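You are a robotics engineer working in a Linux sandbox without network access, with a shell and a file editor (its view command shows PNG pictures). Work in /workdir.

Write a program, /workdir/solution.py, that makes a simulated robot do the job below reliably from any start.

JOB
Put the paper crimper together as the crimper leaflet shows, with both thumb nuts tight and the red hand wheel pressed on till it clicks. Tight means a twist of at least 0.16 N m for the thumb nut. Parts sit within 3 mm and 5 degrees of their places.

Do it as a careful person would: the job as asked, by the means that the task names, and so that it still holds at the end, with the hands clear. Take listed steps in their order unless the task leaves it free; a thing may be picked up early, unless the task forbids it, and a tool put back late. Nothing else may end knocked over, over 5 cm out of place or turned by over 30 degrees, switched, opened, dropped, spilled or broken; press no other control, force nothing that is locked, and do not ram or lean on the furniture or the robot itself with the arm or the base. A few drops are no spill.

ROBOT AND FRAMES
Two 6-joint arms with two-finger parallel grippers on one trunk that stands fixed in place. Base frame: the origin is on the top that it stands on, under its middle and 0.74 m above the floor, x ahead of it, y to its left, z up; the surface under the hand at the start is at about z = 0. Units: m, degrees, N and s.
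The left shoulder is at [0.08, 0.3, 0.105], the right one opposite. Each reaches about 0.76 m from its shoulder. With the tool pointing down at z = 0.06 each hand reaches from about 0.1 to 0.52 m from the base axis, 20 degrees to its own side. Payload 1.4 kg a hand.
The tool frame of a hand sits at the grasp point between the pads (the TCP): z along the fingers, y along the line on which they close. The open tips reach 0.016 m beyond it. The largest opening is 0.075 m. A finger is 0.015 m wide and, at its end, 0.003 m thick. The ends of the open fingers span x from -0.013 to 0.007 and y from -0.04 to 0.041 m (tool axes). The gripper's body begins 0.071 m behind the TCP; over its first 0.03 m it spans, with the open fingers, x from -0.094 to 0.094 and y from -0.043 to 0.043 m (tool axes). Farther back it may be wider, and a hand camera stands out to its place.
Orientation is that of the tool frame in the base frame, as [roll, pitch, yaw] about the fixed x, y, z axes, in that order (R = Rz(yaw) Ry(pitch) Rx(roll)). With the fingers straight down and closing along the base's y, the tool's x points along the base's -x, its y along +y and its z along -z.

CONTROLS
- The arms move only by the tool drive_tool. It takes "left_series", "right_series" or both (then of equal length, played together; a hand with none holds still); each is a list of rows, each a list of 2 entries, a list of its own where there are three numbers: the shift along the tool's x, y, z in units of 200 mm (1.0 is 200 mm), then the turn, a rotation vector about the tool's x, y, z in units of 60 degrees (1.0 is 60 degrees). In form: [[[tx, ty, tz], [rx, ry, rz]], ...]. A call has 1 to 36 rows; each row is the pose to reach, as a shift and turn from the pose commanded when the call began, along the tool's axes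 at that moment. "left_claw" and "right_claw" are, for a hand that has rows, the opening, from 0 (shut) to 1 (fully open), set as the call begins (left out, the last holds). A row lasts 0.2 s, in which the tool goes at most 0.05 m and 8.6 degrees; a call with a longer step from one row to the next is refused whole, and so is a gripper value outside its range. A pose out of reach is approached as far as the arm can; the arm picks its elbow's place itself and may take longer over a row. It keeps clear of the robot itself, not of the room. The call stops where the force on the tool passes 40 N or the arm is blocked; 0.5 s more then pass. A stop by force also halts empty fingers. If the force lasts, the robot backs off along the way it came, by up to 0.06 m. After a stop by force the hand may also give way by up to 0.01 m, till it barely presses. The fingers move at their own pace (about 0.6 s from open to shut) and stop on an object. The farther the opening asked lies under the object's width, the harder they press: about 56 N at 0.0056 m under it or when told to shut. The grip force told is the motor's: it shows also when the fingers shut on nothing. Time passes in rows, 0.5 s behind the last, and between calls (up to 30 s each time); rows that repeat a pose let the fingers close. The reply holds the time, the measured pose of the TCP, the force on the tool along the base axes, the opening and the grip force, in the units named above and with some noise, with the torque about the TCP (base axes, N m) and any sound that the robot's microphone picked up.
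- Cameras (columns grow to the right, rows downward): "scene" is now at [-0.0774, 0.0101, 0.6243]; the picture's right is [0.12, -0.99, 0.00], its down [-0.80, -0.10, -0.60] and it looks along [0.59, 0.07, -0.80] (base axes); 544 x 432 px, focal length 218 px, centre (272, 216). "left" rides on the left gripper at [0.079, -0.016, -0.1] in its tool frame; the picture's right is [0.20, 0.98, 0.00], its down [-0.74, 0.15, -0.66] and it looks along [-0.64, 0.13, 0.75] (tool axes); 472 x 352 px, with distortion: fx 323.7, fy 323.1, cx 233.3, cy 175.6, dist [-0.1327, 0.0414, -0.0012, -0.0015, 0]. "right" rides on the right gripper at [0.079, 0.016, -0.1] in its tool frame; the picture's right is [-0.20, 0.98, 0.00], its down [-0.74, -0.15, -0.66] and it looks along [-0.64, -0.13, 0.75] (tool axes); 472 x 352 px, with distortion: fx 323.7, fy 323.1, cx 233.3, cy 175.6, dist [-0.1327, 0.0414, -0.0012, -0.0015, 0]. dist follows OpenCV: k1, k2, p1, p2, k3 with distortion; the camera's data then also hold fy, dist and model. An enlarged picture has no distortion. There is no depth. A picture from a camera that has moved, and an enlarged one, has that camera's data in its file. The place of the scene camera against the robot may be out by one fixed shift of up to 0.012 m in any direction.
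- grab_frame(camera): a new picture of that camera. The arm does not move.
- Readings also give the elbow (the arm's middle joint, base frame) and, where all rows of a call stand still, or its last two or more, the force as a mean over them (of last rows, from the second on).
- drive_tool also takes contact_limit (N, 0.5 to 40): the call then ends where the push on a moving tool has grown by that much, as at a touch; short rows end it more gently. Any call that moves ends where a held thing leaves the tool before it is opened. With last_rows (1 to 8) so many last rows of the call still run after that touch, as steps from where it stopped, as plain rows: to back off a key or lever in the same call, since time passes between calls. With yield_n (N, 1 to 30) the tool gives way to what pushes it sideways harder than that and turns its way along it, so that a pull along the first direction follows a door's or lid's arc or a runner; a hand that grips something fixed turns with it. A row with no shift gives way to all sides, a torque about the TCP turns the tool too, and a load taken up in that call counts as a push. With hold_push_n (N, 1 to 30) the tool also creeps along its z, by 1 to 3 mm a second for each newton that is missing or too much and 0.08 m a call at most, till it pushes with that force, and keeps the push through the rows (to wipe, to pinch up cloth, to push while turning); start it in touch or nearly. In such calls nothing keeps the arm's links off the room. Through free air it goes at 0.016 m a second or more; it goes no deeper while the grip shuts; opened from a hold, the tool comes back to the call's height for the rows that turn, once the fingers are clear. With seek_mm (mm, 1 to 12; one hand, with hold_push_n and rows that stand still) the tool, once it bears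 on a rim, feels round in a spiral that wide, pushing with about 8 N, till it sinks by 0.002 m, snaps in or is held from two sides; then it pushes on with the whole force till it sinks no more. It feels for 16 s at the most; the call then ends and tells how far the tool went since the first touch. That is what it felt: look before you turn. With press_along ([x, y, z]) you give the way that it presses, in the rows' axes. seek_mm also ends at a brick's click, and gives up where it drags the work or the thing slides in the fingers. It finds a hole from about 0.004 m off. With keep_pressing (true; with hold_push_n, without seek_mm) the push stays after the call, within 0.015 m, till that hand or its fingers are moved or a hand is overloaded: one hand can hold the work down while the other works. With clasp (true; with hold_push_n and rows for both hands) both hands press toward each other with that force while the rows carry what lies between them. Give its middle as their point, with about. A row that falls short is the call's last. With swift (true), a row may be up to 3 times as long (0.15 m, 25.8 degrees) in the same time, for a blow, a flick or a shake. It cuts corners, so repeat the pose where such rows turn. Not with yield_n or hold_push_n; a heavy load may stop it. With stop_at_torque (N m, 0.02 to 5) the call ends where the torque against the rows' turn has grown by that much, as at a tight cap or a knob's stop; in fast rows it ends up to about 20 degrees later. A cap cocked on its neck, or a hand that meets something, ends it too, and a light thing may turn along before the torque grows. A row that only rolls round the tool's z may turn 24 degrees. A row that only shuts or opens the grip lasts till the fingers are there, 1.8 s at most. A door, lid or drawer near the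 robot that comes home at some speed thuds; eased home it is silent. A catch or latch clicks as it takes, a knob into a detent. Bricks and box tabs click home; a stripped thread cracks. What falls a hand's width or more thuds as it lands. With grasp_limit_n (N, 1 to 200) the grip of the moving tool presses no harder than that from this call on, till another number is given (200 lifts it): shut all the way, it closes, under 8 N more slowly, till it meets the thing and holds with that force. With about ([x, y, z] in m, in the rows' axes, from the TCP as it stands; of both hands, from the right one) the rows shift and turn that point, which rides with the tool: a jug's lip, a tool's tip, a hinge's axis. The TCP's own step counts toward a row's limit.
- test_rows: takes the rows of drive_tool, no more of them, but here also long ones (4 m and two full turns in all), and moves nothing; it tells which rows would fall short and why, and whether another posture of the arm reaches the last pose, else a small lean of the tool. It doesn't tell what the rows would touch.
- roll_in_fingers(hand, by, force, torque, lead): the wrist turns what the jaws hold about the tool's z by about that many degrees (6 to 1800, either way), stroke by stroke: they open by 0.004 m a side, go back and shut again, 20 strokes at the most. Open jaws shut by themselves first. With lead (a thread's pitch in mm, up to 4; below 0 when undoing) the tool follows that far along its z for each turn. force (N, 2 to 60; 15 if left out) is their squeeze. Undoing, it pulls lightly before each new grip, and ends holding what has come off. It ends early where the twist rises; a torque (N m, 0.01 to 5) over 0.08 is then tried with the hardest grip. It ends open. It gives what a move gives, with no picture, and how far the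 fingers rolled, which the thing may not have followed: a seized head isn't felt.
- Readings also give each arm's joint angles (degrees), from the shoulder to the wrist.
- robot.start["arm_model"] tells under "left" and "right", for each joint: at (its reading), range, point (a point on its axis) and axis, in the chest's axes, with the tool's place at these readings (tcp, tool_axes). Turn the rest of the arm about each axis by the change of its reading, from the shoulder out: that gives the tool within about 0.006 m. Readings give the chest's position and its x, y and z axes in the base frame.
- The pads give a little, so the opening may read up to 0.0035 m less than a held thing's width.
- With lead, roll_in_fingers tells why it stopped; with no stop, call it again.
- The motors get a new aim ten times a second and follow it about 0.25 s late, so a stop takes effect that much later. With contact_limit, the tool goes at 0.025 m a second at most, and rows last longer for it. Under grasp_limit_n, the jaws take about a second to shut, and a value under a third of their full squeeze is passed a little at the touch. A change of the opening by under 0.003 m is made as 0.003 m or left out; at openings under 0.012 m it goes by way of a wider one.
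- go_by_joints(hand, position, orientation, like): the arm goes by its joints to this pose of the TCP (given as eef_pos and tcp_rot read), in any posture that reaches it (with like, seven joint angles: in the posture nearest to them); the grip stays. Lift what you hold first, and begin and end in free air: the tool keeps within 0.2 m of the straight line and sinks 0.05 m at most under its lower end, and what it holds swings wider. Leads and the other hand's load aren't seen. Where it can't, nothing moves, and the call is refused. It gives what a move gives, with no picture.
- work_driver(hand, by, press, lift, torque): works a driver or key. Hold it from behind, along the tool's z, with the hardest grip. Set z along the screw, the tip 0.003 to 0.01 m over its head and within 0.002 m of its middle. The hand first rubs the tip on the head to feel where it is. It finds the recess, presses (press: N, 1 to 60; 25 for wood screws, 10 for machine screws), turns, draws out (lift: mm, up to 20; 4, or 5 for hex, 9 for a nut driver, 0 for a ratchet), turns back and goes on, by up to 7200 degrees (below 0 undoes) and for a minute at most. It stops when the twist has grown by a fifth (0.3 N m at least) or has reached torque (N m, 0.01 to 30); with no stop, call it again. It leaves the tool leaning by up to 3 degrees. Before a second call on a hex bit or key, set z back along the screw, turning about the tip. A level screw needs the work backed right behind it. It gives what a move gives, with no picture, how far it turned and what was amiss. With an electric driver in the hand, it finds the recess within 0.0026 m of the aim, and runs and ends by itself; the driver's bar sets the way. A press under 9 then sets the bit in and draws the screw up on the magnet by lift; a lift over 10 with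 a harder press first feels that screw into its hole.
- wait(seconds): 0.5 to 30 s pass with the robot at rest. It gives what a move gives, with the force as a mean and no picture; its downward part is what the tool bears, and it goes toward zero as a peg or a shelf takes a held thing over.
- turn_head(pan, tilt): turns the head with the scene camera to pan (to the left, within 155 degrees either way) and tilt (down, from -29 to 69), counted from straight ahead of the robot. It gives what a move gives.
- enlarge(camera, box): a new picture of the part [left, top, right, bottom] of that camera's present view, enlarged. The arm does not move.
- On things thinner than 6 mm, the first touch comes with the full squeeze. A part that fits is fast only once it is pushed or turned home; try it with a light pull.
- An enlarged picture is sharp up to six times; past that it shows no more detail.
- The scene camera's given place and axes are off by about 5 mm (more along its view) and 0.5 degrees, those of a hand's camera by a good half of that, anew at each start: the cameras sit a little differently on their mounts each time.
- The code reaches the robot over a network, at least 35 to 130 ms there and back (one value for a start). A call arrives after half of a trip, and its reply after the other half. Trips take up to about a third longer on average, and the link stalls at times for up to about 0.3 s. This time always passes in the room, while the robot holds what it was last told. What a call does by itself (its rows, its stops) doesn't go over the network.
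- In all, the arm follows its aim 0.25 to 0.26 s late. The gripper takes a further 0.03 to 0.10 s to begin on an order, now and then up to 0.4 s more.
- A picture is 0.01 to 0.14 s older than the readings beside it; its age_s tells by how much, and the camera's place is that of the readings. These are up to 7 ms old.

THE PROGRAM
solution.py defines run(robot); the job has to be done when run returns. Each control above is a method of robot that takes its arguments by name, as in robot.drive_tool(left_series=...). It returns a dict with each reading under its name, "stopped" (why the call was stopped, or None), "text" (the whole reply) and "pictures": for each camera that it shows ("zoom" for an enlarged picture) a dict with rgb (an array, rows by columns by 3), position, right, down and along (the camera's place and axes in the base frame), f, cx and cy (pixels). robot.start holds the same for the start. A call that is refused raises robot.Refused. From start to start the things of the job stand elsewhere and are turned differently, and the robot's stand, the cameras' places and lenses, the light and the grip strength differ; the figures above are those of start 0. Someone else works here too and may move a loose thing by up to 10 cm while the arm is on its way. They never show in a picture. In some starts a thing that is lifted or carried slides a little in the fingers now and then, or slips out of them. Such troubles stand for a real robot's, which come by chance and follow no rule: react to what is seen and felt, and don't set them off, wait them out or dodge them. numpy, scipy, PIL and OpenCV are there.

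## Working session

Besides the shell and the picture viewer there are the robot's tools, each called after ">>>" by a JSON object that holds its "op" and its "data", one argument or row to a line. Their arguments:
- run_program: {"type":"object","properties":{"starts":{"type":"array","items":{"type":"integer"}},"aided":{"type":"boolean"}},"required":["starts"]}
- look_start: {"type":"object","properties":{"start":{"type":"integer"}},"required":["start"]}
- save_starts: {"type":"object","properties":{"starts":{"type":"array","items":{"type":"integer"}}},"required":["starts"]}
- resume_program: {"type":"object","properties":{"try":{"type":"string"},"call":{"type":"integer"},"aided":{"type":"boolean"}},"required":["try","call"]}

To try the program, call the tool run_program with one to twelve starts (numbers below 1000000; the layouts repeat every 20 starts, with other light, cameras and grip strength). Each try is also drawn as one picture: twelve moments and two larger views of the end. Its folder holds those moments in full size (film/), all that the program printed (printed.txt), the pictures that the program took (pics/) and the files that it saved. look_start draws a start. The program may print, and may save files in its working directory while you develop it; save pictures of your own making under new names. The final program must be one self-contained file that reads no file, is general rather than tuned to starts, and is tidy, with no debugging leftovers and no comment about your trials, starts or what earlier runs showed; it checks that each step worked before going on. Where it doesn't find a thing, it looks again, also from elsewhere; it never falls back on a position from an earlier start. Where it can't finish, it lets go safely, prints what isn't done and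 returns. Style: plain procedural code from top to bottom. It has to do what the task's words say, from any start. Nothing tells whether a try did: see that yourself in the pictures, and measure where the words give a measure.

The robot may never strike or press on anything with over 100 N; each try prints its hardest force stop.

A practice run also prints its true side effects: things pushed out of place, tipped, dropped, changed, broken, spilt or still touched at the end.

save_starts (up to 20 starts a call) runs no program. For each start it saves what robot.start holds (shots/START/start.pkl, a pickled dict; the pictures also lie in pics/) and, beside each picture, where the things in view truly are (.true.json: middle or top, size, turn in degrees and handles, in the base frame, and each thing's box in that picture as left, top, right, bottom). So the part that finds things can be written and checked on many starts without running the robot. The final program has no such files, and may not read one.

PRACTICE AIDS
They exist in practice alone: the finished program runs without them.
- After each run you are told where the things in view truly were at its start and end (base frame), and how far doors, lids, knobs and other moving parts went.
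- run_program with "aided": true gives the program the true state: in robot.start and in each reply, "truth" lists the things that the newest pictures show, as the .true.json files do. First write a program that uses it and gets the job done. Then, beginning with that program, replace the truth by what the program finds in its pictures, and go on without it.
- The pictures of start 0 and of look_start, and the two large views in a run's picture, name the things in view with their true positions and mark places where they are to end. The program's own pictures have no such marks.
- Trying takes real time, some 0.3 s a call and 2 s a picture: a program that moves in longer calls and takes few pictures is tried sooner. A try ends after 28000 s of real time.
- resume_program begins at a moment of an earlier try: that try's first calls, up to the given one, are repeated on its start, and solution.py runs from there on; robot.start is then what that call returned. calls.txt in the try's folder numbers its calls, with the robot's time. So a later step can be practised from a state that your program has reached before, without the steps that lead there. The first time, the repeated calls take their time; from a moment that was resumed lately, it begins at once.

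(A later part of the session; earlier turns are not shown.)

```bash
cd /workdir && cat src/55*.py src/60*.py src/65*.py
```

```text
# ---------------------------------------------------------------- looking

def bare_mat_colour(cell, view, guess):
    """The colour of the places where the mat should show, or the guess if they are few."""
    uv, camera = plane_grid(*[np.arange(10, size, 20) for size in view.size], 0).reshape(-1, 3)[:, :2], world(view.frame)
    rays = carry(camera, np.c_[(uv - view.centre) / view.f, np.ones(len(uv))])
    points = on_ray(camera[:3, 3], rays, (MAT_TOP + 1) * MM)
    colours = sample(view.chroma, uv[None])[0]
    bare = (rays[:, 2] < camera[2, 3]) & (depth_outside(points, [(MAT, cell.board)]) < 2 * MM)
    bare &= ~hidden(points, camera[:3, 3], surroundings(cell) + view.robot) & (np.abs(colours - cell.mat_colour)[:, 0] < 0.16)
    return np.median(colours[bare], axis=0) if bare.mean() > 0.06 else guess


def mat_colour_in(view, guess):
    """The cutting mat's colour: the cluster of pixels next to the guess, or the guess if too little mat shows."""
    colours, found = view.chroma[::3, ::3].reshape(-1, 3), np.array(guess)
    for _ in range(4):
        near = (np.abs(colours - found) < [0.07, 0.12, 0.6]).all(1)
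        if near.mean() < 0.04:
            return np.array(guess)
        found = np.median(colours[near], axis=0)
    return found if (np.abs(found - guess) < [0.1, 0.13, 1]).all() else np.array(guess)


def photo(cell, arm=None, points=None):
    """A view from a hand's camera, or else the scene camera, enlarged so far as still to show the points."""
    name, node = (arm.name, arm.camera) if arm else ("scene", cell.eye)
    lens = cell.lenses[name]
    middle, half = lens.size / 2, lens.size / 2
    if points is not None:
        uv = pixels(lens, carry(inverse(world(node)), points))
        half = lens.size / 2 * np.clip(((uv.max(0) - uv.min(0)) / lens.size).max(), 1 / 6, 1)
        middle = np.clip((uv.max(0) + uv.min(0)) / 2, half, lens.size - half)
    corners = [int(round(v)) for v in np.r_[middle - half, middle + half]]
    picture = call(cell, "enlarge", camera=name, box=corners)["pictures"]["zoom"]
    robot = [thing for other in cell.arms for thing in (other.things[:-1] if other is arm else other.things + links(other))]
    view = make_view(picture, node, cell.mat_colour, robot)
    lens.mat_colour = mat_colour_in(view, bare_mat_colour(cell, view, lens.mat_colour) if points is None else lens.mat_colour)
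    sort_colours(view, lens.mat_colour)
    return view


def around(point, radius):
    return np.asarray(point) + radius * np.vstack([np.eye(3), -np.eye(3)])


def find_board(cell, picture):
    """Finds the board in the scene camera's picture and corrects that camera's pose by it."""
    view = make_view(picture, cell.eye, (0, 0, 0))
    grid = plane_grid(np.arange(50, 650, 4), np.arange(-600, 600, 4), MAT_TOP) * MM
    colours = sample(view.chroma, project(view, grid)).reshape(-1, 3)
    red, _, light = (colours - np.median(colours, axis=0)).T
    greener = colours[(red > -0.45) & (red < -0.15) & (light > -1)]
    if len(greener) < 1000:
        return False
    cell.mat_colour = np.median(greener, axis=0)
    sort_colours(view, cell.mat_colour)
    green, best = 1 - 2 * sample(view.tints[WARM], project(view, grid)), (-np.inf,)
    for yaw in range(-24, 25, 3):
        local = plane_grid(*[np.arange(-80, 81) * 4 * MM] * 2, 0) @ turn(Z, yaw)
        outside = np.maximum(np.abs(local[..., 0] - 32 * MM) - 125 * MM, np.abs(local[..., 1]) - 274 * MM)
        score = cv2.filter2D(green, -1, np.float32(np.where(outside < 0, 1, 0) - 2 * ((outside > 0) & (outside < 0.02))))
        best = max(best, (score.max(), yaw, tuple(grid.reshape(-1, 3)[score.argmax()] * [1, 1, 0])))
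    cell.board.pose = pose(best[2], turn(Z, best[1]))
    for lens in cell.lenses.values():
        lens.mat_colour = cell.mat_colour
    views = [photo(cell, None, carry(cell.board.pose, form.edges[:, :3] * 1.25)) for form in (MAT, STAND)]
    fit(views, cell.fixture[:2], cell.fixture, [(cell.board, sliding(8, 3))], rough=True)
    for size in (1, 0.3):
        fit(views, cell.fixture, cell.fixture, [(cell.eye, size * spread(8, 0.6))])
    cell.stand.pose, cell.stand.parent = cell.board.pose, None
    return min(support(views, [thing], cell.fixture)[0] for thing in cell.fixture[:2]) > 0.52


def surroundings(cell):
    return cell.fixture + [part.thing for part in cell.parts if part.known]


def learn_mount(cell, arm):
    """Corrects the hand camera's place on its mount by the open fingers."""
    views = [photo(cell, arm), photo(cell, arm, box(-25, 8, -48, 48, -12, 18) @ arm.tool.pose[:3, :3].T + arm.tool.pose[:3, 3])]
    for view in views:
        view.tints[DARK] = ramp(np.percentile(view.chroma[..., 2], 75) - view.chroma[..., 2], 0.2, 0.5)
    fit(views, arm.things[:2], [], [(arm.camera, spread(3, 0.3))], rough=True)
    return min(support(views, [thing], [])[0] for thing in arm.things[:2]) > 0.5


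def locate_hand(cell, arm):
    """Finds the hand's true pose from the stand and the board, however far off the arm's readings are."""
    views, others = [photo(cell, arm)], surroundings(cell)
    fit(views, cell.fixture[:2], others, [(arm.tool, spread(10, 2.8))], rough=True)
    cover = fit(views, cell.fixture, others, [(arm.tool, spread(2.5, 0.7))])
    share, count = support(views, cell.fixture[:1], others)
    if share > 0.6 and count > 60:
        learn_pose(arm, cover)
    arm.tool.pose = true_pose(arm, arm.q)
    return share > 0.6 and count > 60


def make_cell(robot):
    start, board = robot.start, frame(np.eye(4))
    stand, trunk = frame(np.eye(4), board), (TRUNK, frame(np.eye(4)))
    lenses = {name: Record(f=p["f"], centre=np.array([p["cx"], p["cy"]]), size=np.array(p["rgb"].shape[1::-1]))
              for name, p in start["pictures"].items()}
    return Record(robot=robot, board=board, stand=stand, eye=frame(camera_pose(start["pictures"]["scene"])), lenses=lenses,
                  clicked=False, parts=make_parts(), arms=[make_arm(start, name) for name in ("left", "right")],
                  fixture=[(STAND, stand), (MAT, board), (STUDS, stand), (RAILS, board), (PEGS, board)],
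                  room=[(form, board) for form in (RISERS, CHOCKS, BOARD, TABLE, LEAFLET)] + [trunk], trunk=trunk)


# ---------------------------------------------------------------- finding the loose parts

SURE, LIKELY = 0.82, 0.7
WORK_AREA = plane_grid(np.arange(-265, 168, 2.5), np.arange(-380, 381, 2.5), 20) * MM


def resting(part, axes, place):
    """The part with these axes, lying on the level surface at this place."""
    return pose(place - (part.form.corners @ axes[2]).min() * Z, axes)


def likely_places(cell, view, part, bearers):
    """Places on the table or the bearers where the view shows a patch of the part's material that nothing accounts for."""
    grid, eye = carry(cell.board.pose, WORK_AREA), world(view.frame)[:3, 3]
    others = [thing for thing in surroundings(cell) + view.robot + [cell.trunk] if all(thing is not b for b in bearers)]
    uv = project(view, grid)
    tint = sample(view.tints[part.form.tint], uv) * in_view(view, uv)
    covered = np.zeros(tint.shape, np.uint8)
    covered[tint > 0.05] = hidden(on_ray(eye, grid[tint > 0.05], 11 * MM), eye, others)
    tint *= 1 - cv2.dilate(covered, np.ones((3, 3)))
    width = 0.25 * np.sort(np.ptp(part.form.corners, axis=0))[1] / (2.5 * MM)
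    patch = cv2.GaussianBlur(tint, (0, 0), width) - 0.7 * cv2.GaussianBlur(tint, (0, 0), 3 * width)
    places = []
    for _ in range(12):
        if patch.max() > 0.12:
            peak = grid.reshape(-1, 3)[patch.argmax()]
            patch[np.linalg.norm(grid - peak, axis=2) < max(0.02, 0.5 * part.radius)] = 0
            ray = on_ray(eye, peak, np.arange(120, -2, -1)[:, None] * MM)
            place = ray[np.argmax(depth_outside(ray, bearers + [(BOARD, cell.board), (TABLE, cell.board)]) < 0.7 * MM)]
            if not bearers or place[2] > (MAT_TOP + 2) * MM:
                places.append(place)
    return places


def likely_poses(view, part, place, rest):
    """Poses of that rest near the place, with how well the outline of each fits the part's material; best first."""
    eye, found = world(view.frame)[:3, 3], []
    width = max(1.8 * MM * view.f / np.linalg.norm(place - eye), 1.5)
    tint = cv2.GaussianBlur(view.tints[part.form.tint], (0, 0), width / 2)
    reach = max(0.012, 0.45 * part.radius)
    shifts = plane_grid(*[np.arange(-reach, reach, 2 * MM)] * 2, 0).reshape(-1, 3)
    for yaw in np.arange(0, 1 if abs(rest[2] @ part.round_about) > 0.9 else 360, min(12, 0.4 / part.radius)):
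        T = resting(part, turn(Z, yaw) @ rest, place)
        T[:3, 3] = on_ray(eye, place, T[2, 3])
        line = outline(view, (part.form, frame(T)), [])
        k = np.flatnonzero(line.rim)
        k = k[::len(k) // 90 + 1]
        if len(k) > 10:
            uv = line.uv[k] + (project(view, T[:3, 3] + shifts) - project(view, T[:3, 3]))[:, None]
            score = (sample(tint, uv - width * line.normal[k]) - sample(tint, uv + width * line.normal[k])).mean(1)
            found.append((score.max(), shifted(T, shifts[score.argmax()])))
    return sorted(found, key=lambda item: -item[0])


def looseness(part, shift, tilt):
    """A part's spread. A turn about its own axis shows only on the lobed wheel; for the others it is left out."""
    return spread(shift, np.where(part.round_about, 7 if part.form is WHEEL else 1e-4, tilt))


def set_down(cell, part, eye):
    """Shifts the part a little along the line of sight, so that it bears on what is under it; tells whether it then does."""
    way, things = unit(part.frame.pose[:3, 3] - eye), obstacles(cell, part)
    shifts = np.arange(-12, 8.1, 1) * MM
    gaps = np.array([distance([(part.form, frame(shifted(part.frame.pose, by * way)))], things) for by in shifts])
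    best = np.argmin((shifts / 5) ** 2 + gaps ** 2)
    part.frame.pose = shifted(part.frame.pose, shifts[best] * way)
    return abs(gaps[best]) < 2.5 * MM


def best_pose(view, part, place, others):
    """Fits the most likely distinct poses of each rest and leaves the part at the best one; returns its support."""
    best = (0, part.frame.pose)
    for k, rest in enumerate(part.rests):
        tried = []
        for _, T in likely_poses(view, part, place, rest):
            if len(tried) < 3 and not any(np.abs(gap(T @ S, old)[3:]).max() < 20 * DEG for old in tried for S in part.twins):
                tried.append(T)
                level = frame(pose(T[:3, 3]))
                flat = (level, spread(4, (0.2, 0.2, 0.01 if abs(rest[2] @ part.round_about) > 0.9 else 7)))
                part.frame.pose, part.frame.parent = pose(axes=T[:3, :3]), level
                for free, doubt in ((flat, 0), ((part.frame, looseness(part, 3, 7)), 0.06)):
                    fit([view], [part.thing], others, [free], rounds=(12, 8, 5, 3))
                    part.frame.pose, part.frame.parent = world(part.frame), None
                    share, count = support([view], [part.thing], others)
                    score = share * min(count / 50, 1) - 0.03 * (k > 0) - doubt
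                    best = max(best, (score, part.frame.pose), key=lambda item: item[0])
    part.frame.pose = best[1]
    return best[0]


def face_by_bore(view, wheel, others):
    """The wheel's outline is the same either way round; its bore faces the camera only if a spot shows in its middle."""
    T, eye = wheel.frame.pose, world(view.frame)[:3, 3]
    facing = T[:3, 1] @ unit(eye - T[:3, 3])
    toward, away = [T, T @ pose(axes=turn(Z, 180))][::1 if facing > 0 else -1]
    circles = np.array([carry(toward, axle(radius, 10, 10)[:32]) for radius in (1.5, 3, 6, 8)])
    uv, others = project(view, circles), [thing for thing in others + view.robot if thing is not wheel.thing]
    if abs(facing) > 0.3 and in_view(view, uv).all() and not hidden(circles[2], eye, others).any():
        light = sample(view.chroma[..., 2], uv)
        contrast = np.abs(light - np.median(light[2:]))
        wheel.frame.pose = toward if contrast[:2].mean() > contrast[2:].mean() + 0.08 else away


def close_up(cell, arm, part, T):
    return photo(cell, arm, around(T[:3, 3], 1.4 * part.radius + 0.01))


def guesses(cell, view, part):
    """The likeliest poses of the part in a wide view, each with its place on the ground: on the table, then on the stand."""
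    built = [other.thing for other in cell.parts if other.placed and other.form.tint != part.form.tint]
    for bearers in ([], cell.fixture[:1] + built):
        found = []
        for place in likely_places(cell, view, part, bearers):
            poses = [item for rest in part.rests for item in likely_poses(view, part, place, rest) if item[0] > 0.15]
            found += [(*max(poses, key=lambda item: item[0]), place[2])] if poses else []
        for _, T, height in sorted(found, key=lambda item: -item[0])[:3]:
            yield T, on_ray(world(view.frame)[:3, 3], T[:3, 3], height)


def search(cell, part, view, arm=None, least=SURE):
    """Looks for the part in a wide view, then in enlarged ones; it is known if more than the least of its outline shows."""
    part.known = False
    others, found = surroundings(cell), None
    for T, place in guesses(cell, view, part):
        close = close_up(cell, arm, part, T)
        score = best_pose(close, part, place, others)
        if score > least and set_down(cell, part, world(view.frame)[:3, 3]):
            least, found = score, (part.frame.pose, close)
        if least > 0.88:
            break
    if found:
        part.frame.pose, part.known = found[0], True
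        if part.form is WHEEL:
            part.frame.pose = max(found[0], found[0] @ pose(axes=turn(Z, 180)), key=lambda T: T[1, 1])
            face_by_bore(found[1], part, others)
    return part.known


def shows_at(cell, part, T):
    """Whether the scene camera shows the part at about this pose, where it then is taken to be."""
    view, others, part.frame.pose = close_up(cell, None, part, T), surroundings(cell), T
    fit([view], [part.thing], others, [(part.frame, looseness(part, 0.5, 1))])
    share, count = support([view], [part.thing], others)
    part.known = share > SURE and count > 40
    return part.known


def overview(cell):
    return photo(cell, None, carry(cell.board.pose, WORK_AREA.reshape(-1, 3)))


def survey(cell):
    """Brings the poses of the stand and the loose parts up to date; returns a close view of the stand."""
    wide = overview(cell)
    for shift, yaw in ((10, 5), (45, 10), (20, 15)):
        if support([wide], cell.fixture[:1], surroundings(cell))[0] < 0.6:
            fit([wide], cell.fixture[:1], [], [(cell.stand, sliding(shift, yaw))], rough=True)
    close = photo(cell, None, carry(cell.stand.pose, STAND.corners * 1.2))
    fit([wide, close], cell.fixture, surroundings(cell), [(cell.board, sliding(1, 0.3)), (cell.stand, sliding(2, 1.5))])
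    for part in cell.parts:
        if part.known and not part.placed:
            before, (share, count) = part.frame.pose, support([wide], [part.thing], surroundings(cell))
            if share < 0.6 and count > 15 and not search(cell, part, wide):
                part.frame.pose, part.known = before, True
    return close


def scan(cell, parts, least=SURE):
    """Searches the scene camera's view for those of the parts that are missing."""
    missing = [part for part in parts if not part.known]
    wide = missing and overview(cell)
    for part in missing:
        search(cell, part, wide, None, least)


# ---------------------------------------------------------------- planning grips

HOVER, GAP = 40 * MM, 4 * MM
DESCENT = -(HOVER + 8 * MM) * Z


def obstacles(cell, without=None):
    return cell.room + [thing for thing in surroundings(cell) if without is None or thing is not without.thing]


def hand_clearance(arm, T, opening, things):
    """The gap round the fingers, or round the bulky rest of the hand less a margin for its rough shape."""
    hand = hand_at(arm, T, opening)
    return min(distance(hand[:2], things), distance(hand[2:], things) - 4 * MM)


def make_route(poses, pitches, fine, doubt=0):
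    """Poses that a part is to pass; fine work needs a good view, and doubt (mm) widens the margins.

    The ways found to hold the part there are remembered.
    """
    return Record(poses=poses, pitches=pitches, fine=fine, doubt=doubt, reached={}, cleared={})


def lift_route(T, doubt=0):
    return make_route([shifted(T, share * HOVER * Z) for share in (0, 0.35, 1)], (-52, 15, 65), False, doubt)


def seat_of(cell, step, height=0.0):
    """The part's pose at this height before its seat."""
    return cell.stand.pose @ pose(step.seat - height * step.way) @ step.twin


def route_of(cell, step):
    """The part's way to its seat; a nut is also turned there, both ways."""
    poses = [seat_of(cell, step, height) for height in (0, step.entry / 2, step.entry + GAP, step.entry + 0.02)]
    turns = (25, -70) if step.name == "thumb nut" else ()
    return make_route(poses + [poses[0] @ pose(axes=turn(Z, by)) for by in turns], step.pitches, True)


def hold_cost(arm, route, hold, pitch):
    """How awkward it is to follow the route with the tool at this pose on the part.

    A hand that leans far back toward the robot sees little of the stand, and hides it from the scene camera.
    """
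    T, slack = route.poses[0] @ hold, 90
    if route.fine and T[0, 2] > 0.72 or any(is_close(T, snag, 60, 14) for snag in arm.snags):
        return np.inf
    for P in route.poses:
        slack = min(slack, leeway(arm.chain, readings_for(arm, P @ hold)))
        if slack < 3 + 2 * route.doubt:
            return np.inf
    return ((max(0, 15 - slack) / 6) ** 2 + (T[2, 1] / 0.25) ** 2 + ((pitch - route.pitches[1]) / (18 if route.fine else 33)) ** 2
            + 4 * np.linalg.norm(T[:3, 3] - arm.chain.points[0]))


def reached(arm, part, grip, route):
    """The part's twins, cheapest first, with which the arm follows the route in this grip."""
    if (arm.name, id(grip)) not in route.reached:
        up = route.poses[0][2] @ part.twins @ grip.pose
        pitches = np.arctan2(-up[:, 0], -up[:, 2]) / DEG
        fitting = (np.abs(up[:, 1]) < 0.7) & (pitches > route.pitches[0] - 1) & (pitches < route.pitches[2] + 1)
        ways = [(hold_cost(arm, route, S @ grip.pose, pitch), S) for S, pitch in zip(part.twins[fitting], pitches[fitting])]
        route.reached[arm.name, id(grip)] = sorted([way for way in ways if way[0] < np.inf], key=lambda way: way[0])
    return route.reached[arm.name, id(grip)]


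def is_blind(arm, route, hold, things):
    """Whether something stands between the hand's camera and a lying part."""
    T = route.poses[0]
    return not route.fine and hidden(T[None, :3, 3], (T @ hold @ arm.camera.pose)[:3, 3], things)[0]


def cleared(arm, part, grip, route, things):
    """The first of those twins, with the widest opening, at which the hand touches nothing."""
    ways = (Record(cost=cost + extra + 5 * is_blind(arm, route, S @ grip.pose, things), twin=S, opening=grip.width + spare)
            for cost, S in reached(arm, part, grip, route) for extra, spare in enumerate((0.016, 0.011, 0.007))
            if all(hand_clearance(arm, T @ S @ grip.pose, grip.width + spare, things) > (1 + route.doubt) * MM
                   for T in route.poses))
    if (arm.name, id(grip)) not in route.cleared:
        route.cleared[arm.name, id(grip)] = next(ways, None)
    return route.cleared[arm.name, id(grip)]


def plan(cell, part, start, goal):
    """The best arm and grip to take the part on the start route and lay it down on the goal route, or None."""
    things, options, best = obstacles(cell, part), [], None
    routes = sorted([start, goal], key=lambda route: np.ptp(route.pitches))
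    for arm in cell.arms:
        for grip in part.grips:
            if all(route.cleared.get((arm.name, id(grip)), True) and reached(arm, part, grip, route) for route in routes):
                options.append((grip.cost + sum(reached(arm, part, grip, route)[0][0] for route in routes), arm, grip))
    for least, arm, grip in sorted(options, key=lambda option: option[0]):
        if best and least >= best.cost:
            break
        take = cleared(arm, part, grip, start, things)
        put = take and cleared(arm, part, grip, goal, things)
        if put and (not best or grip.cost + take.cost + put.cost < best.cost):
            best = Record(cost=grip.cost + take.cost + put.cost, part=part, arm=arm, grip=grip, take=take, put=put,
                          start=start.poses[0], goal=goal.poses[0])
    return best


def free_spots(cell, part):
    """Open places on the mat or the table that the scene camera sees, the handiest first."""
    things, spots = obstacles(cell, part), []
    disc = np.vstack([prism(ring(radius, sides=24), 13, 13)[:24] for radius in range(0, int(min(part.radius / MM, 28)) + 7, 4)])
    for place in carry(cell.board.pose, plane_grid(np.arange(-170, 131, 20), np.arange(-240, 241, 20), 0).reshape(-1, 3) * MM):
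        points = place + disc
        on_mat = depth_outside(points * [1, 1, 0.2], [(BOARD, cell.board)]) < 0
        if on_mat.all() == on_mat.any() and depth_outside(points, things).min() > 0:
            if not hidden(points, cell.eye.pose[:3, 3], things).any():
                room = min(depth_outside(place + (disc - disc.mean(0)) * 2 + 0.03 * Z, things).min(), 0.01)
                cost = 0.2 * (not on_mat.any()) + abs(place[1]) + abs(place[0] - 0.3) - 10 * room
                spots.append((cost, place + on_mat.any() * MAT_TOP * MM * Z))
    chosen = []
    for _, place in sorted(spots, key=lambda spot: spot[0]):
        if all(np.linalg.norm(place - other) > 0.06 for other in chosen):
            chosen.append(place)
    return chosen[:14]


def stages_of(cell, part, rests):
    """For each free spot, rest and heading, routes to lay the part down by: level, or so little tilted that it rights itself."""
    things, stages = obstacles(cell, part), []
    for place, rest, yaw in product(free_spots(cell, part), rests, range(0, 360, 30)):
        poses = [resting(part, turn(Z, yaw) @ turn(X, tilt) @ rest, place) for tilt in part.tilts]
        if distance([(part.form, frame(shifted(poses[0], 4 * MM * Z)))], things) > 3 * MM:
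            stages.append([lift_route(T, 1.5) for T in poses])
    return stages


def first_move(cell, part, start, goal, stages):
    """The first move on the way to the goal by one of each list of stages, or None."""
    if not stages:
        return plan(cell, part, start, goal)
    found = []
    for rank, routes in enumerate(stages[0]):
        way = next(filter(None, (plan(cell, part, start, route) for route in routes)), None)
        onward = way and first_move(cell, part, routes[0], goal, stages[1:])
        if onward:
            way.cost += onward.cost + 0.01 * rank
            found.append(way)
        if len(found) >= 12 / len(stages) ** 3:
            break
    return min(found, key=lambda way: way.cost, default=None)


def choose(cell, step, parts):
    """The best move for one of these like parts: straight to the seat, or else to a handier pose on the table."""
    step.twin = np.eye(4)
    for part in parts:
        if has_entered(cell, step, part):
            goal = route_of(cell, step)
            part.frame.pose = min((part.frame.pose @ S for S in part.twins), key=lambda T: np.abs(gap(T, goal.poses[0])).sum())
            way = plan(cell, part, goal, goal)
            return way and Record(**dict(vars(way), start=part.frame.pose, direct=True))
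    for count in range(3):
        ways = []
        for part in parts:
            stages = [stages_of(cell, part, rests) for rests in (part.rests[1:2], part.rests[:2])[2 - count:]]
            ways.append(first_move(cell, part, lift_route(part.frame.pose), route_of(cell, step), stages))
        if any(ways):
            return Record(**vars(min(filter(None, ways), key=lambda way: way.cost)), direct=count == 0)
    return None


# ---------------------------------------------------------------- travelling

def other_arm(cell, arm):
    return next(other for other in cell.arms if other is not arm)


def way_clearance(cell, arm, path):
    """The gap round the hand and what it holds at each of the readings."""
    things = obstacles(cell, arm.held) + other_arm(cell, arm).things
    for q in path:
        T = true_pose(arm, q)
        load = [(arm.held.form, frame(T @ arm.held.frame.pose))] if arm.held else []
        yield distance(hand_at(arm, T, arm.opening) + load, things)


def arch(arm, q0, q1, height, pace):
    """Readings from q0 to q1, with the shoulder raised on the way so far as to keep the tool at this height."""
    path, span = [], np.abs(q1 - q0).max() + 1e-9
    for q in between(arm, q0, q1, pace):
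        place, share = true_pose(arm, q)[:3, 3], np.abs(q - q0).max() / span
        rise = max(height - place[2], 0) * min(1, 4 * share, 4 * (1 - share))
        path.append(within_limits(arm, q - np.eye(6)[1] * rise / max(np.linalg.norm((place - arm.chain.points[0])[:2]), 0.2)))
    return path


def clear_path(cell, arm, goal, onward):
    """The readings of the lowest way to the goal that keeps clear, up, across and down, or None.

    The arm must also be able to go on from there by the onward shift.
    """
    start, end, last = true_pose(arm, arm.q), readings_for(arm, goal), readings_for(arm, shifted(goal, onward))
    if end is None or last is None:
        return None
    ends = [arm.q, within_limits(arm, end)]
    needed, best = [min(room, 0.015) - 2 * MM for room in way_clearance(cell, arm, ends)], (-0.008, None)
    for height in (0, 0.08, 0.11, 0.14, 0.17, 0.2, 0.24):
        legs = [[readings_for(arm, shifted(T, rise * Z)) for rise in np.arange(height - T[2, 3], 0, -0.015)[::-1]]
                for T in (start, goal)]
        up, down = ([q] + [within_limits(arm, p) for p in leg if p is not None] for q, leg in zip(ends, legs))
        fine, path = (up[1:] + arch(arm, up[-1], down[-1], height, pace) + down[-2::-1] for pace in (0.015, 0.032))
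        places = np.array([true_pose(arm, q)[:3, 3] for q in fine])
        limit = np.minimum(0.015, np.min([n + 0.15 * np.linalg.norm(places - T[:3, 3], axis=1)
                                          for n, T in zip(needed, (start, goal))], axis=0))
        worst = min(room - least for room, least in zip(way_clearance(cell, arm, fine), limit))
        aims = [forward(arm.chain, q)[0] for q in path[::-1 - len(path) // 35][::-1] + [within_limits(arm, last)]]
        if worst > best[0] and in_reach(cell, arm, aims):
            best = (worst, path)
        if best[0] >= 0:
            break
    return best[1]


def travel(cell, arm, goal, onward=0, **options):
    """Takes the tool to the goal; tells whether it got there, and remembers a goal that the arm can't get to."""
    path = clear_path(cell, arm, goal, onward)
    arrived = bool(path) and follow(cell, arm, path, **options) and is_close(arm.tool.pose, goal, 20, 8)
    arm.snags += [goal] * (not arrived)
    return arrived


def forget_snags(cell):
    for arm in cell.arms:
        arm.snags = []


def park(cell, arm):
    goal = pose((0.28, 0.42 * arm.side, 0.15), hand_axes(25 * arm.side, 15))
    for _ in range(3):
        if is_close(arm.tool.pose, goal, 40, 20) or travel(cell, arm, goal):
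            break
        slide(cell, arm, shifted(arm.tool.pose, 0.03 * Z))
```

```bash
cd /workdir && cat src/70*.py src/75*.py src/80*.py
```

```text
# ---------------------------------------------------------------- taking a part

def calibrate(cell, arm):
    """Learns the arm's errors by looks at the stand from well clear of it."""
    found = 0
    for x, y, z, heading in ((-30, 190, 150, 80), (-110, 100, 140, 35), (20, 180, 110, 100), (-70, 170, 170, 60)):
        goal = pose(np.array([x, y * arm.side, z]) * MM, hand_axes(-heading * arm.side, 22))
        if found < 3 and travel(cell, arm, cell.stand.pose @ goal):
            found += locate_hand(cell, arm)
    return found > 0


def squared(T):
    """A part's pose in the tool once the pads have centred it and turned it flat against them."""
    axis = T[:3, np.abs(T[1, :3]).argmax()]
    return pose(T[:3, 3] * [1, 0, 1], spin(np.cross(axis * np.sign(axis[1]), Y)) @ T[:3, :3])


def pivoted(T, by):
    """A part's pose in the tool once it has swung round between the pads by so many degrees."""
    return pose(0.01 * Z, turn(Y, by)) @ pose(-0.01 * Z) @ T


def play_of(arm, part, size):
    """How far a part may be from its supposed pose; between the pads it can hardly shift across or turn against them."""
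    if arm.held is not part:
        return looseness(part, 1.5 * size, 2 * size)
    across = part.frame.pose[1, :3] ** 2
    return looseness(part, size * (1.5 - 1.1 * across), size * (0.5 + 2.5 * across))


def explain(cell, arm, part, views, manner):
    """Fits the hand, the part and the stand to a look's views: the part at first "tied", or "free", or all "far" off.

    Returns the poses, their covariance, the share of the part's edges borne out and a score, zero if too little is.
    """
    size, held = 2.5 if manner == "far" else 1, arm.held is part
    others, things = surroundings(cell), cell.fixture + [part.thing]
    hand, own = (arm.tool, size * spread(2.5, 0.7)), (part.frame, play_of(arm, part, size))
    free = [hand, own, (cell.stand, sliding(0.3, 0.2))]
    if manner == "far":
        fit(views[:1], cell.fixture if held else things, others, [hand], rough=True)
        fit(views[::2], [part.thing], others, [own], rough=True)
    if manner == "tied":
        fit(views, things, others, [hand], rounds=(14, 9), coarse=views[::2])
        cover = fit(views, things, others, free, rounds=(5, 3))
    else:
        cover = fit(views, things, others, free, rounds=(14, 9, 5, 3), coarse=views[::2])
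    (share, count), (fixed_share, fixed_count) = (support(views[:2], group, others) for group in ([part.thing], cell.fixture))
    if count <= 30 and not held:
        share, count = support(views, [part.thing], others)
    enough = share > 0.65 and count > 30 and (fixed_share > (0.4 if held else 0.5) or fixed_count < 80)
    score = enough * (support(views, [part.thing], others)[0] + 0.5 * support(views, cell.fixture, others)[0])
    return Record(poses=(arm.tool.pose, part.frame.pose, cell.stand.pose), cover=cover, share=share, score=score)


def look(cell, arm, part, points):
    """Fits the hand and the part to pictures from the hand's and the scene camera; tells whether they bear it out."""
    views, held = [photo(cell, arm), photo(cell, arm, points), photo(cell, None, points)], arm.held is part
    tool, lie, stand = true_pose(arm, arm.q), part.frame.pose, cell.stand.pose
    best = Record(poses=(tool, lie, stand), share=0, score=0)
    for manner, pivot in [("free", 0), ("tied", 0), ("far", 0)] + [("far", by) for by in (-18, 18)] * held:
        if manner != "far" or best.share < (0.88 if held else 0.65):
            arm.tool.pose, cell.stand.pose = tool, stand
            part.frame.pose = pivoted(squared(lie), pivot) if held else lie
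            found = explain(cell, arm, part, views, manner)
            if found.score > best.score + 0.015 * (manner != "free"):
                best = found
    arm.tool.pose, part.frame.pose, cell.stand.pose = best.poses
    if best.score:
        learn_pose(arm, best.cover)
        if not held:
            part.frame.pose = true_pose(arm, arm.q) @ inverse(arm.tool.pose) @ part.frame.pose
        arm.tool.pose = true_pose(arm, arm.q)
    return best.score > 0


def look_at(cell, arm, part):
    return look(cell, arm, part, around(world(part.frame)[:3, 3], part.radius + 0.012))


def sight(cell, arm, part):
    """Looks at a lying part from close by; where it isn't as supposed, searches the hand's view for it."""
    if not look_at(cell, arm, part):
        locate_hand(cell, arm)
        part.known = search(cell, part, photo(cell, arm), arm) and look_at(cell, arm, part)
    if part.known and part.form is WHEEL:
        face_by_bore(photo(cell, arm), part, surroundings(cell))
    return part.known


def is_near(part, T, shift, tilt):
    """Whether the part lies within so many mm and degrees of the pose; a turn about its own axis doesn't count."""
    miss = own_gap(T, world(part.frame))
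    return np.linalg.norm(miss[:3]) < shift * MM and np.linalg.norm(miss[3:] * (1 - part.round_about)) < tilt * DEG


def holds(arm):
    return arm.held is not None and -5 * MM < arm.opening - arm.width < 3 * MM


def is_empty(arm):
    return arm.opening < 3 * MM


def close_on(cell, way):
    """Shuts the fingers; the part then rides on the tool."""
    arm, part = way.arm, way.part
    drive(cell, arm, [arm.command] * 3, grasp_limit_n=200, **claw(arm, 0))
    arm.held, arm.width, arm.touching = part, way.grip.width, True
    part.frame.pose, part.frame.parent = squared(inverse(arm.tool.pose) @ part.frame.pose @ way.take.twin), arm.tool


def release(arm):
    if arm.held:
        arm.held.frame.pose, arm.held.frame.parent, arm.held = world(arm.held.frame), None, None


def let_go(cell, arm, opening):
    release(arm)
    set_opening(cell, arm, opening)


def withdraw(cell, arm, by):
    slide(cell, arm, shifted(arm.tool.pose, by))
    arm.touching = False


def descend(cell, way, hold):
    """Comes down on the part in stages, looking at it from each; tells whether the fingers got round it."""
    arm, part = way.arm, way.part
    for rise in (0.35 * HOVER, 0, None):
        if not (sight(cell, arm, part) and is_near(part, way.start, 9, 8)):
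            return False
        if rise is not None and not slide(cell, arm, shifted(part.frame.pose @ hold, rise * Z)):
            return False
    settle(cell, arm, np.eye(4), part.frame.pose @ hold, spread((1.5, 1.5, 1.2), 2.5), 3)
    return True


def take(cell, way):
    """Grips the part; tells whether the hand holds it. A grip that fails with the part in its place is not tried again."""
    arm, part, hold = way.arm, way.part, way.take.twin @ way.grip.pose
    if not travel(cell, arm, shifted(way.start @ hold, HOVER * Z), DESCENT, **claw(arm, way.take.opening)):
        return False
    if descend(cell, way, hold):
        close_on(cell, way)
        if holds(arm):
            return True
        let_go(cell, arm, way.take.opening)
        arm.touching = part.known = False
    if not part.known or is_near(part, way.start, 9, 8):
        arm.snags.append(way.start @ hold)
    return False


def lay_down(cell, arm, T, opening):
    """Sets the held part down softly at this pose; tells whether it got there in the hand."""
    part = arm.held
    if not travel(cell, arm, shifted(T, HOVER * Z) @ inverse(part.frame.pose), DESCENT):
        return False
    for rise in (12 * MM, 4 * MM, -2.5 * MM):
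        if is_empty(arm):
            return False
        look_at(cell, arm, part)
        arm.touching = rise < 0
        if not slide(cell, arm, shifted(T, rise * Z) @ inverse(part.frame.pose), 0.004):
            break
    if world(part.frame)[2, 3] > T[2, 3] + 0.01:
        withdraw(cell, arm, 0.02 * Z)
        return False
    let_go(cell, arm, opening)
    withdraw(cell, arm, HOVER * Z)
    sight(cell, arm, part)
    return True


def free_hand(cell, way):
    """A part still in the hand goes back to where it lay on the table, or else to a free spot; a lost one is forgotten."""
    arm, part = way.arm, way.part
    if arm.held and not is_empty(arm):
        things, stages = obstacles(cell, part), stages_of(cell, part, part.rests)
        grip = Record(pose=inverse(part.frame.pose), width=way.grip.width)
        routes = [lift_route(way.start)] * int(way.start[2, 3] < 0.04) + [routes[0] for routes in stages]
        for hold, route in product((grip, way.grip), routes):
            put = cleared(arm, part, hold, route, things)
            if put and (lay_down(cell, arm, route.poses[0] @ put.twin, put.opening) or is_empty(arm)):
                break
    if arm.held:
        let_go(cell, arm, way.take.opening)
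        arm.touching = part.known = False


# ---------------------------------------------------------------- fitting a part

def key_of(step):
    return pose(step.key @ step.twin[:3, :3])


def miss_of(cell, step, part, height=0.0):
    return own_gap(world(part.frame) @ key_of(step), seat_of(cell, step, height) @ key_of(step))


def height_of(cell, step, part):
    return (seat_of(cell, step) - world(part.frame))[:3, 3] @ cell.stand.pose[:3, :3] @ step.way


def is_in_line(cell, step, part, height=0.0):
    """Whether the part, as last seen, is well within 3 mm and 5 degrees of the pose at this height before its seat."""
    return any(is_near(part, seat_of(cell, step, height) @ S, 2.6, 4) for S in part.twins)


def has_entered(cell, step, part):
    height = height_of(cell, step, part)
    return -4 * MM < height < step.entry - MM and is_in_line(cell, step, part, height)


def look_at_fit(cell, arm, step):
    mouth = (seat_of(cell, step, step.entry) @ key_of(step))[:3, 3]
    return look(cell, arm, arm.held, np.vstack([carry(world(arm.held.frame), arm.held.form.corners), around(mouth, 0.025)]))


def can_seat(cell, arm, step):
    """Whether the part, as it now sits in the fingers, can get to its seat before the hand meets anything."""
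    T = seat_of(cell, step) @ inverse(arm.held.frame.pose)
    return (leeway(arm.chain, readings_for(arm, T)) > 0
            and hand_clearance(arm, T, arm.opening, obstacles(cell, arm.held)) > -3 * MM)


def align(cell, arm, step, height):
    """Looks and nudges till the held part is in line with its seat, at this height before it; tells whether it about is."""
    part, arm.touching = arm.held, height < step.entry
    for _ in range(3 if arm.touching else 8):
        if not (holds(arm) and look_at_fit(cell, arm, step) and can_seat(cell, arm, step)):
            return False
        miss = miss_of(cell, step, part, height)
        if (np.abs(miss) < step.tolerance).all():
            break
        if np.linalg.norm(miss[:3]) > 6 * MM:
            if not slide(cell, arm, seat_of(cell, step, height + 1.5 * MM) @ inverse(part.frame.pose)):
                return False
        settle(cell, arm, part.frame.pose @ key_of(step), seat_of(cell, step, height) @ key_of(step), 0.75 * step.tolerance,
               2 if arm.touching else 6)
    return np.linalg.norm(miss[:3]) < 6 * MM


def push(cell, arm, step):
    """Leads the aligned part toward its seat in short moves, and stops where it makes no headway."""
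    part, left, arm.touching = arm.held, np.inf, True
    first = np.r_[(GAP + 3 * MM) * step.way @ step.twin[:3, :3], 0, 0, 0]
    nudge(cell, arm, part.frame.pose @ key_of(step), first, step.tolerance * np.r_[1, 1, 1, 3, 3, 3])
    while holds(arm):
        before, left = left, height_of(cell, step, part)
        if before - left < 2 * MM or left < step.stop - 0.5 * MM:
            break
        slide(cell, arm, seat_of(cell, step, max(left - 0.01, step.stop - 2.5 * MM)) @ inverse(part.frame.pose), 0.004)


def back_off(cell, arm, step, by):
    slide(cell, arm, shifted(arm.tool.pose, -by * cell.stand.pose[:3, :3] @ step.way))


def insert(cell, arm, step):
    """Slides the held part in as far as its stop; where it catches, backs off a little, aligns it anew and pushes again."""
    part, height = arm.held, step.entry + GAP
    ready = has_entered(cell, step, part) or (travel(cell, arm, seat_of(cell, step, height + 0.012) @ inverse(part.frame.pose))
                                              and align(cell, arm, step, height))
    for _ in range(6):
        if ready:
            push(cell, arm, step)
        if not (ready and holds(arm)):
            return False
        look_at_fit(cell, arm, step)
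        if height_of(cell, step, part) < step.stop + min(2 * MM, 0.6 * (step.entry - step.stop)):
            return True
        height = min(height_of(cell, step, part), step.entry) + GAP
        back_off(cell, arm, step, GAP)
        ready = align(cell, arm, step, height)
    return False


# ---------------------------------------------------------------- screwing a nut down

THREAD, NUT_WIDTH = 1.0 * MM, 26 * MM
FREE_LAG, TIGHT = 0.9, 6.5


def on_nut(cell, step, hold, height, by):
    """The tool's pose on the nut at this height before its seat, turned by so many degrees about the stud."""
    return seat_of(cell, step, height) @ pose(axes=turn(Z, by)) @ hold


def stroke_ends(cell, arm, step, hold, opening):
    """How far the hand can turn about the stud each way."""
    things, ends = obstacles(cell, step.part), []
    for way in (1, -1):
        free = 0
        for by in way * np.arange(5, 91, 5):
            T = on_nut(cell, step, hold, 0, by)
            slack = min(leeway(arm.chain, readings_for(arm, shifted(T, rise * Z))) for rise in (0, step.stop))
            if slack < 6 or hand_clearance(arm, T, opening, things) < MM:
                break
            free = by
        ends.append(free)
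    return ends


def grips_nut(arm):
    return abs(arm.opening - NUT_WIDTH) < 5 * MM


def turn_of(cell, arm, step, hold):
    return own_gap(seat_of(cell, step), arm.tool.pose @ inverse(hold))[5] / DEG


def twist(cell, arm, step, hold, height, to, pace, **options):
    """Turns the hand about the stud, pace degrees a row; returns by how many degrees it ends short of a clockwise turn."""
    start = turn_of(cell, arm, step, hold)
    turns = np.linspace(start, to, int(abs(to - start) / pace) + 2)[1:]
    path = [readings_for(arm, on_nut(cell, step, hold, height, by)) for by in turns]
    follow(cell, arm, [within_limits(arm, q) for q in path if q is not None], swift=pace > 8, **options)
    return turn_of(cell, arm, step, hold) - to


def stroke(cell, arm, step, hold, height, end, strain):
    """Grips the nut and turns it: in one go, or near the plate and under strain in short pieces. Returns the new strain.

    The strain sums up how much more the hand lags than it does in a free turn; each degree of lag stands for 0.15 N m.
    """
    free = height > 0.3 * MM and strain < 0.5
    grip = dict(pause=6, grasp_limit_n=35 if free else 200, **claw(arm, 0))
    if free:
        sink = 2 * MM if height > step.stop - 0.5 * MM else 0.3 * MM
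        return np.clip(twist(cell, arm, step, hold, height - sink, end, 12, stop_at_torque=0.3, **grip) - FREE_LAG, 0, 1)
    for to in np.arange(turn_of(cell, arm, step, hold) - 12, end, -12):
        lag, grip = twist(cell, arm, step, hold, height - 0.3 * MM, to, 6, **grip), {}
        if not grips_nut(arm):
            break
        strain = max(strain + min(lag - FREE_LAG, 1.5), 0)
        if strain > TIGHT:
            break
    return strain


def screw(cell, way, step):
    """Turns the nut down its stud stroke by stroke till it is tight on the plate; tells whether it is."""
    arm, nut, hold, opening = way.arm, way.part, way.grip.pose, way.put.opening
    top, bottom = stroke_ends(cell, arm, step, hold, opening)
    height, unseen, strain = height_of(cell, step, nut), 0, 0
    for _ in range(int(4000 / max(top - bottom, 60))):
        start, arm.touching = turn_of(cell, arm, step, hold), True
        strain = stroke(cell, arm, step, hold, height, bottom + 6, strain)
        end, gripped = turn_of(cell, arm, step, hold), grips_nut(arm)
        height, unseen = max(height - THREAD * (start - end) / 360, 0), unseen + start - end
        release(arm)
        arm.touching = False
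        twist(cell, arm, step, hold, height, end if strain > TIGHT else top, 18, pause=3, **claw(arm, opening))
        if strain > TIGHT or unseen > 500 or not gripped:
            nut.frame.pose = seat_of(cell, step, height)
            if look_at(cell, arm, nut):
                height, unseen = height_of(cell, step, nut), 0
            elif not gripped:
                return False
        if strain > TIGHT and height < 1.5 * MM:
            return height > -3 * MM
        if strain > TIGHT or not gripped:
            strain = 1
    return False


# ---------------------------------------------------------------- pressing the wheel on

def brace(cell, arm):
    """Sets the fingertips against the outside of the left post; tells whether they got there."""
    goal = cell.stand.pose @ pose(np.array([0, 62, 58]) * MM, hand_axes(-90, 55)) @ pose(np.array([5.8, 0, -16]) * MM)
    if not travel(cell, arm, shifted(goal, 0.022 * cell.stand.pose[:3, 1]), **claw(arm, 24 * MM)):
        return False
    locate_hand(cell, arm)
    arm.touching = True
    return slide(cell, arm, goal)


def press(cell, arm):
    """Presses the wheel on ever harder, with the other hand against the stand, till a click is heard."""
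    along, other = cell.stand.pose[:3, 1], other_arm(cell, arm)
    braced = brace(cell, other)
    for force in (14, 20, 26, 31, 35) if braced else (14, 18):
        if braced:
            lean(cell, other, -max(8, force - 13) * along)
        if not lean(cell, arm, force * along) or cell.clicked:
            break
    for one, force in ((arm, 10), (other, 0), (arm, 0)):
        lean(cell, one, force * along)
    withdraw(cell, other, 0.025 * along)
    park(cell, other)
    return cell.clicked


# ---------------------------------------------------------------- the job

def get_ready(cell):
    """Finds the board, from other head angles if need be, and learns the arms' errors; tells whether that worked."""
    found = find_board(cell, cell.robot.start["pictures"]["scene"])
    for arm in cell.arms:
        mounted = learn_mount(cell, arm)
        park(cell, arm)
        if not mounted:
            learn_mount(cell, arm)
    for pan, tilt in ((0, 54), (-15, 50), (15, 50)):
        if not found:
            call(cell, "turn_head", pan=pan, tilt=tilt)
            picture = call(cell, "grab_frame", camera="scene")["pictures"]["scene"]
            cell.eye.pose, cell.stand.pose, cell.stand.parent = camera_pose(picture), np.eye(4), cell.board
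            found = find_board(cell, picture)
    if found:
        survey(cell)
        scan(cell, cell.parts)
        for arm in cell.arms:
            calibrate(cell, arm)
            park(cell, arm)
        hunt(cell, cell.parts)
    return found


def hunt(cell, parts, least=SURE):
    """Searches the board and the table round it with the hands' cameras till these parts are known."""
    for x, y, z, heading in ((110, 130, 120, 90), (-110, 150, 120, 90), (30, 300, 130, 90), (0, 200, 150, 0)):
        for arm in cell.arms:
            missing = [part for part in parts if not part.known]
            goal = pose(np.array([x, y * arm.side, z]) * MM, hand_axes(-heading * arm.side, 5))
            if missing and travel(cell, arm, cell.board.pose @ goal, **claw(arm, FULL_OPENING)):
                locate_hand(cell, arm)
                view = photo(cell, arm)
                for part in missing:
                    search(cell, part, view, arm, least)
            park(cell, arm)


def next_move(cell, step):
    """Looks for the step's part, ever more thoroughly, and plans the next move with it; None if there is none."""
    parts = [step.part] if step.part else [part for part in cell.parts if part.name == step.name and not part.placed]
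    for height in (0, step.stop, step.entry) if step.part else ():
        if not step.part.known:
            shows_at(cell, step.part, seat_of(cell, step, height))
    for look_for, least in ((scan, SURE), (hunt, SURE), (scan, LIKELY), (hunt, LIKELY)):
        look_for(cell, parts, least)
        way = choose(cell, step, [part for part in parts if part.known])
        if way:
            return way
        forget_snags(cell)
    return None


def check_seat(cell, arm, step):
    """Draws the open hand back and looks whether the part stays in its seat."""
    part = step.part
    part.frame.pose = seat_of(cell, step) if height_of(cell, step, part) < 4 * MM else part.frame.pose
    for by in (step.entry + 0.012 if step.name.endswith("roller") else 0.028, 0.015):
        back_off(cell, arm, step, by)
        arm.touching = False
        if look_at(cell, arm, part):
            return is_in_line(cell, step, part)
    park(cell, arm)
    return shows_at(cell, part, seat_of(cell, step))


def fit_part(cell, way, step):
    """Puts the held part in and fastens it; tells whether it ends in its seat."""
    arm, part = way.arm, way.part
    step.part, step.twin = part, way.put.twin
    done = insert(cell, arm, step)
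    if done and part.form is NUT:
        done = screw(cell, way, step)
    elif done and part.form is WHEEL:
        done = press(cell, arm)
    if arm.held and not done:
        if arm.touching and holds(arm):
            arm.snags.append(way.goal @ way.put.twin @ way.grip.pose)
            back_off(cell, arm, step, max(step.entry + 0.015 - height_of(cell, step, part), GAP))
        arm.touching = False
        return False
    let_go(cell, arm, way.put.opening)
    return check_seat(cell, arm, step) and done


def attempt(cell, step):
    """Makes one move with the step's part, to its seat or to a handier pose; tells whether there was one to make."""
    way = next_move(cell, step)
    if way is None:
        return False
    arm, part = way.arm, way.part
    if take(cell, way):
        if not has_entered(cell, step, part):
            withdraw(cell, arm, HOVER * Z)
        if holds(arm) and not way.direct:
            lay_down(cell, arm, way.goal @ way.put.twin, way.put.opening)
        elif holds(arm) and fit_part(cell, way, step):
            part.frame.pose, part.frame.parent = inverse(cell.stand.pose) @ part.frame.pose, cell.stand
            part.placed, cell.clicked = True, False
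            forget_snags(cell)
    free_hand(cell, way)
    return True


def is_done(step):
    return step.part is not None and step.part.placed


def review(cell, steps, view):
    """Counts the latest steps as undone where their parts, in plain view and not yet fastened, have left their seats."""
    done = list(filter(is_done, steps))
    pending = [step.part for step in steps if step.part and not step.part.placed]
    if any(not part.known or part.frame.pose[2, 3] > 0.05 for part in pending):
        return
    for step in done:
        if step.name == done[-1].name and not step.stop:
            part, others = step.part, surroundings(cell)
            fit([view], [part.thing], others, [(part.frame, looseness(part, 0.5, 0.5))])
            share, count = support([view], [part.thing], others)
            if share < 0.55 and count > 40:
                part.frame.pose, part.frame.parent = world(part.frame), None
                part.placed = part.known = False


def assemble(cell, steps):
    """Works through the leaflet, beginning a step anew where its part is missed, lost, won't go in or leaves its seat."""
    while True:
        for arm in cell.arms:
            park(cell, arm)
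        review(cell, steps, survey(cell))
        if all(map(is_done, steps)):
            return
        step, *later = dropwhile(is_done, steps)
        step.tries += 1
        buried = any(is_done(other) and other.name != step.name for other in later)
        if buried or step.tries > 24 or not attempt(cell, step):
            return


def run(robot):
    cell, steps = make_cell(robot), make_steps()
    try:
        if get_ready(cell):
            assemble(cell, steps)
    except robot.Refused as refusal:
        print("A move was refused:", refusal)
    for arm in cell.arms:
        if arm.held:
            let_go(cell, arm, arm.opening + 0.012)
        park(cell, arm)
    undone = [step.label for step in steps if not is_done(step)]
    print("Not done: " + ", ".join(undone) + "." if undone else "The crimper is put together.")
```

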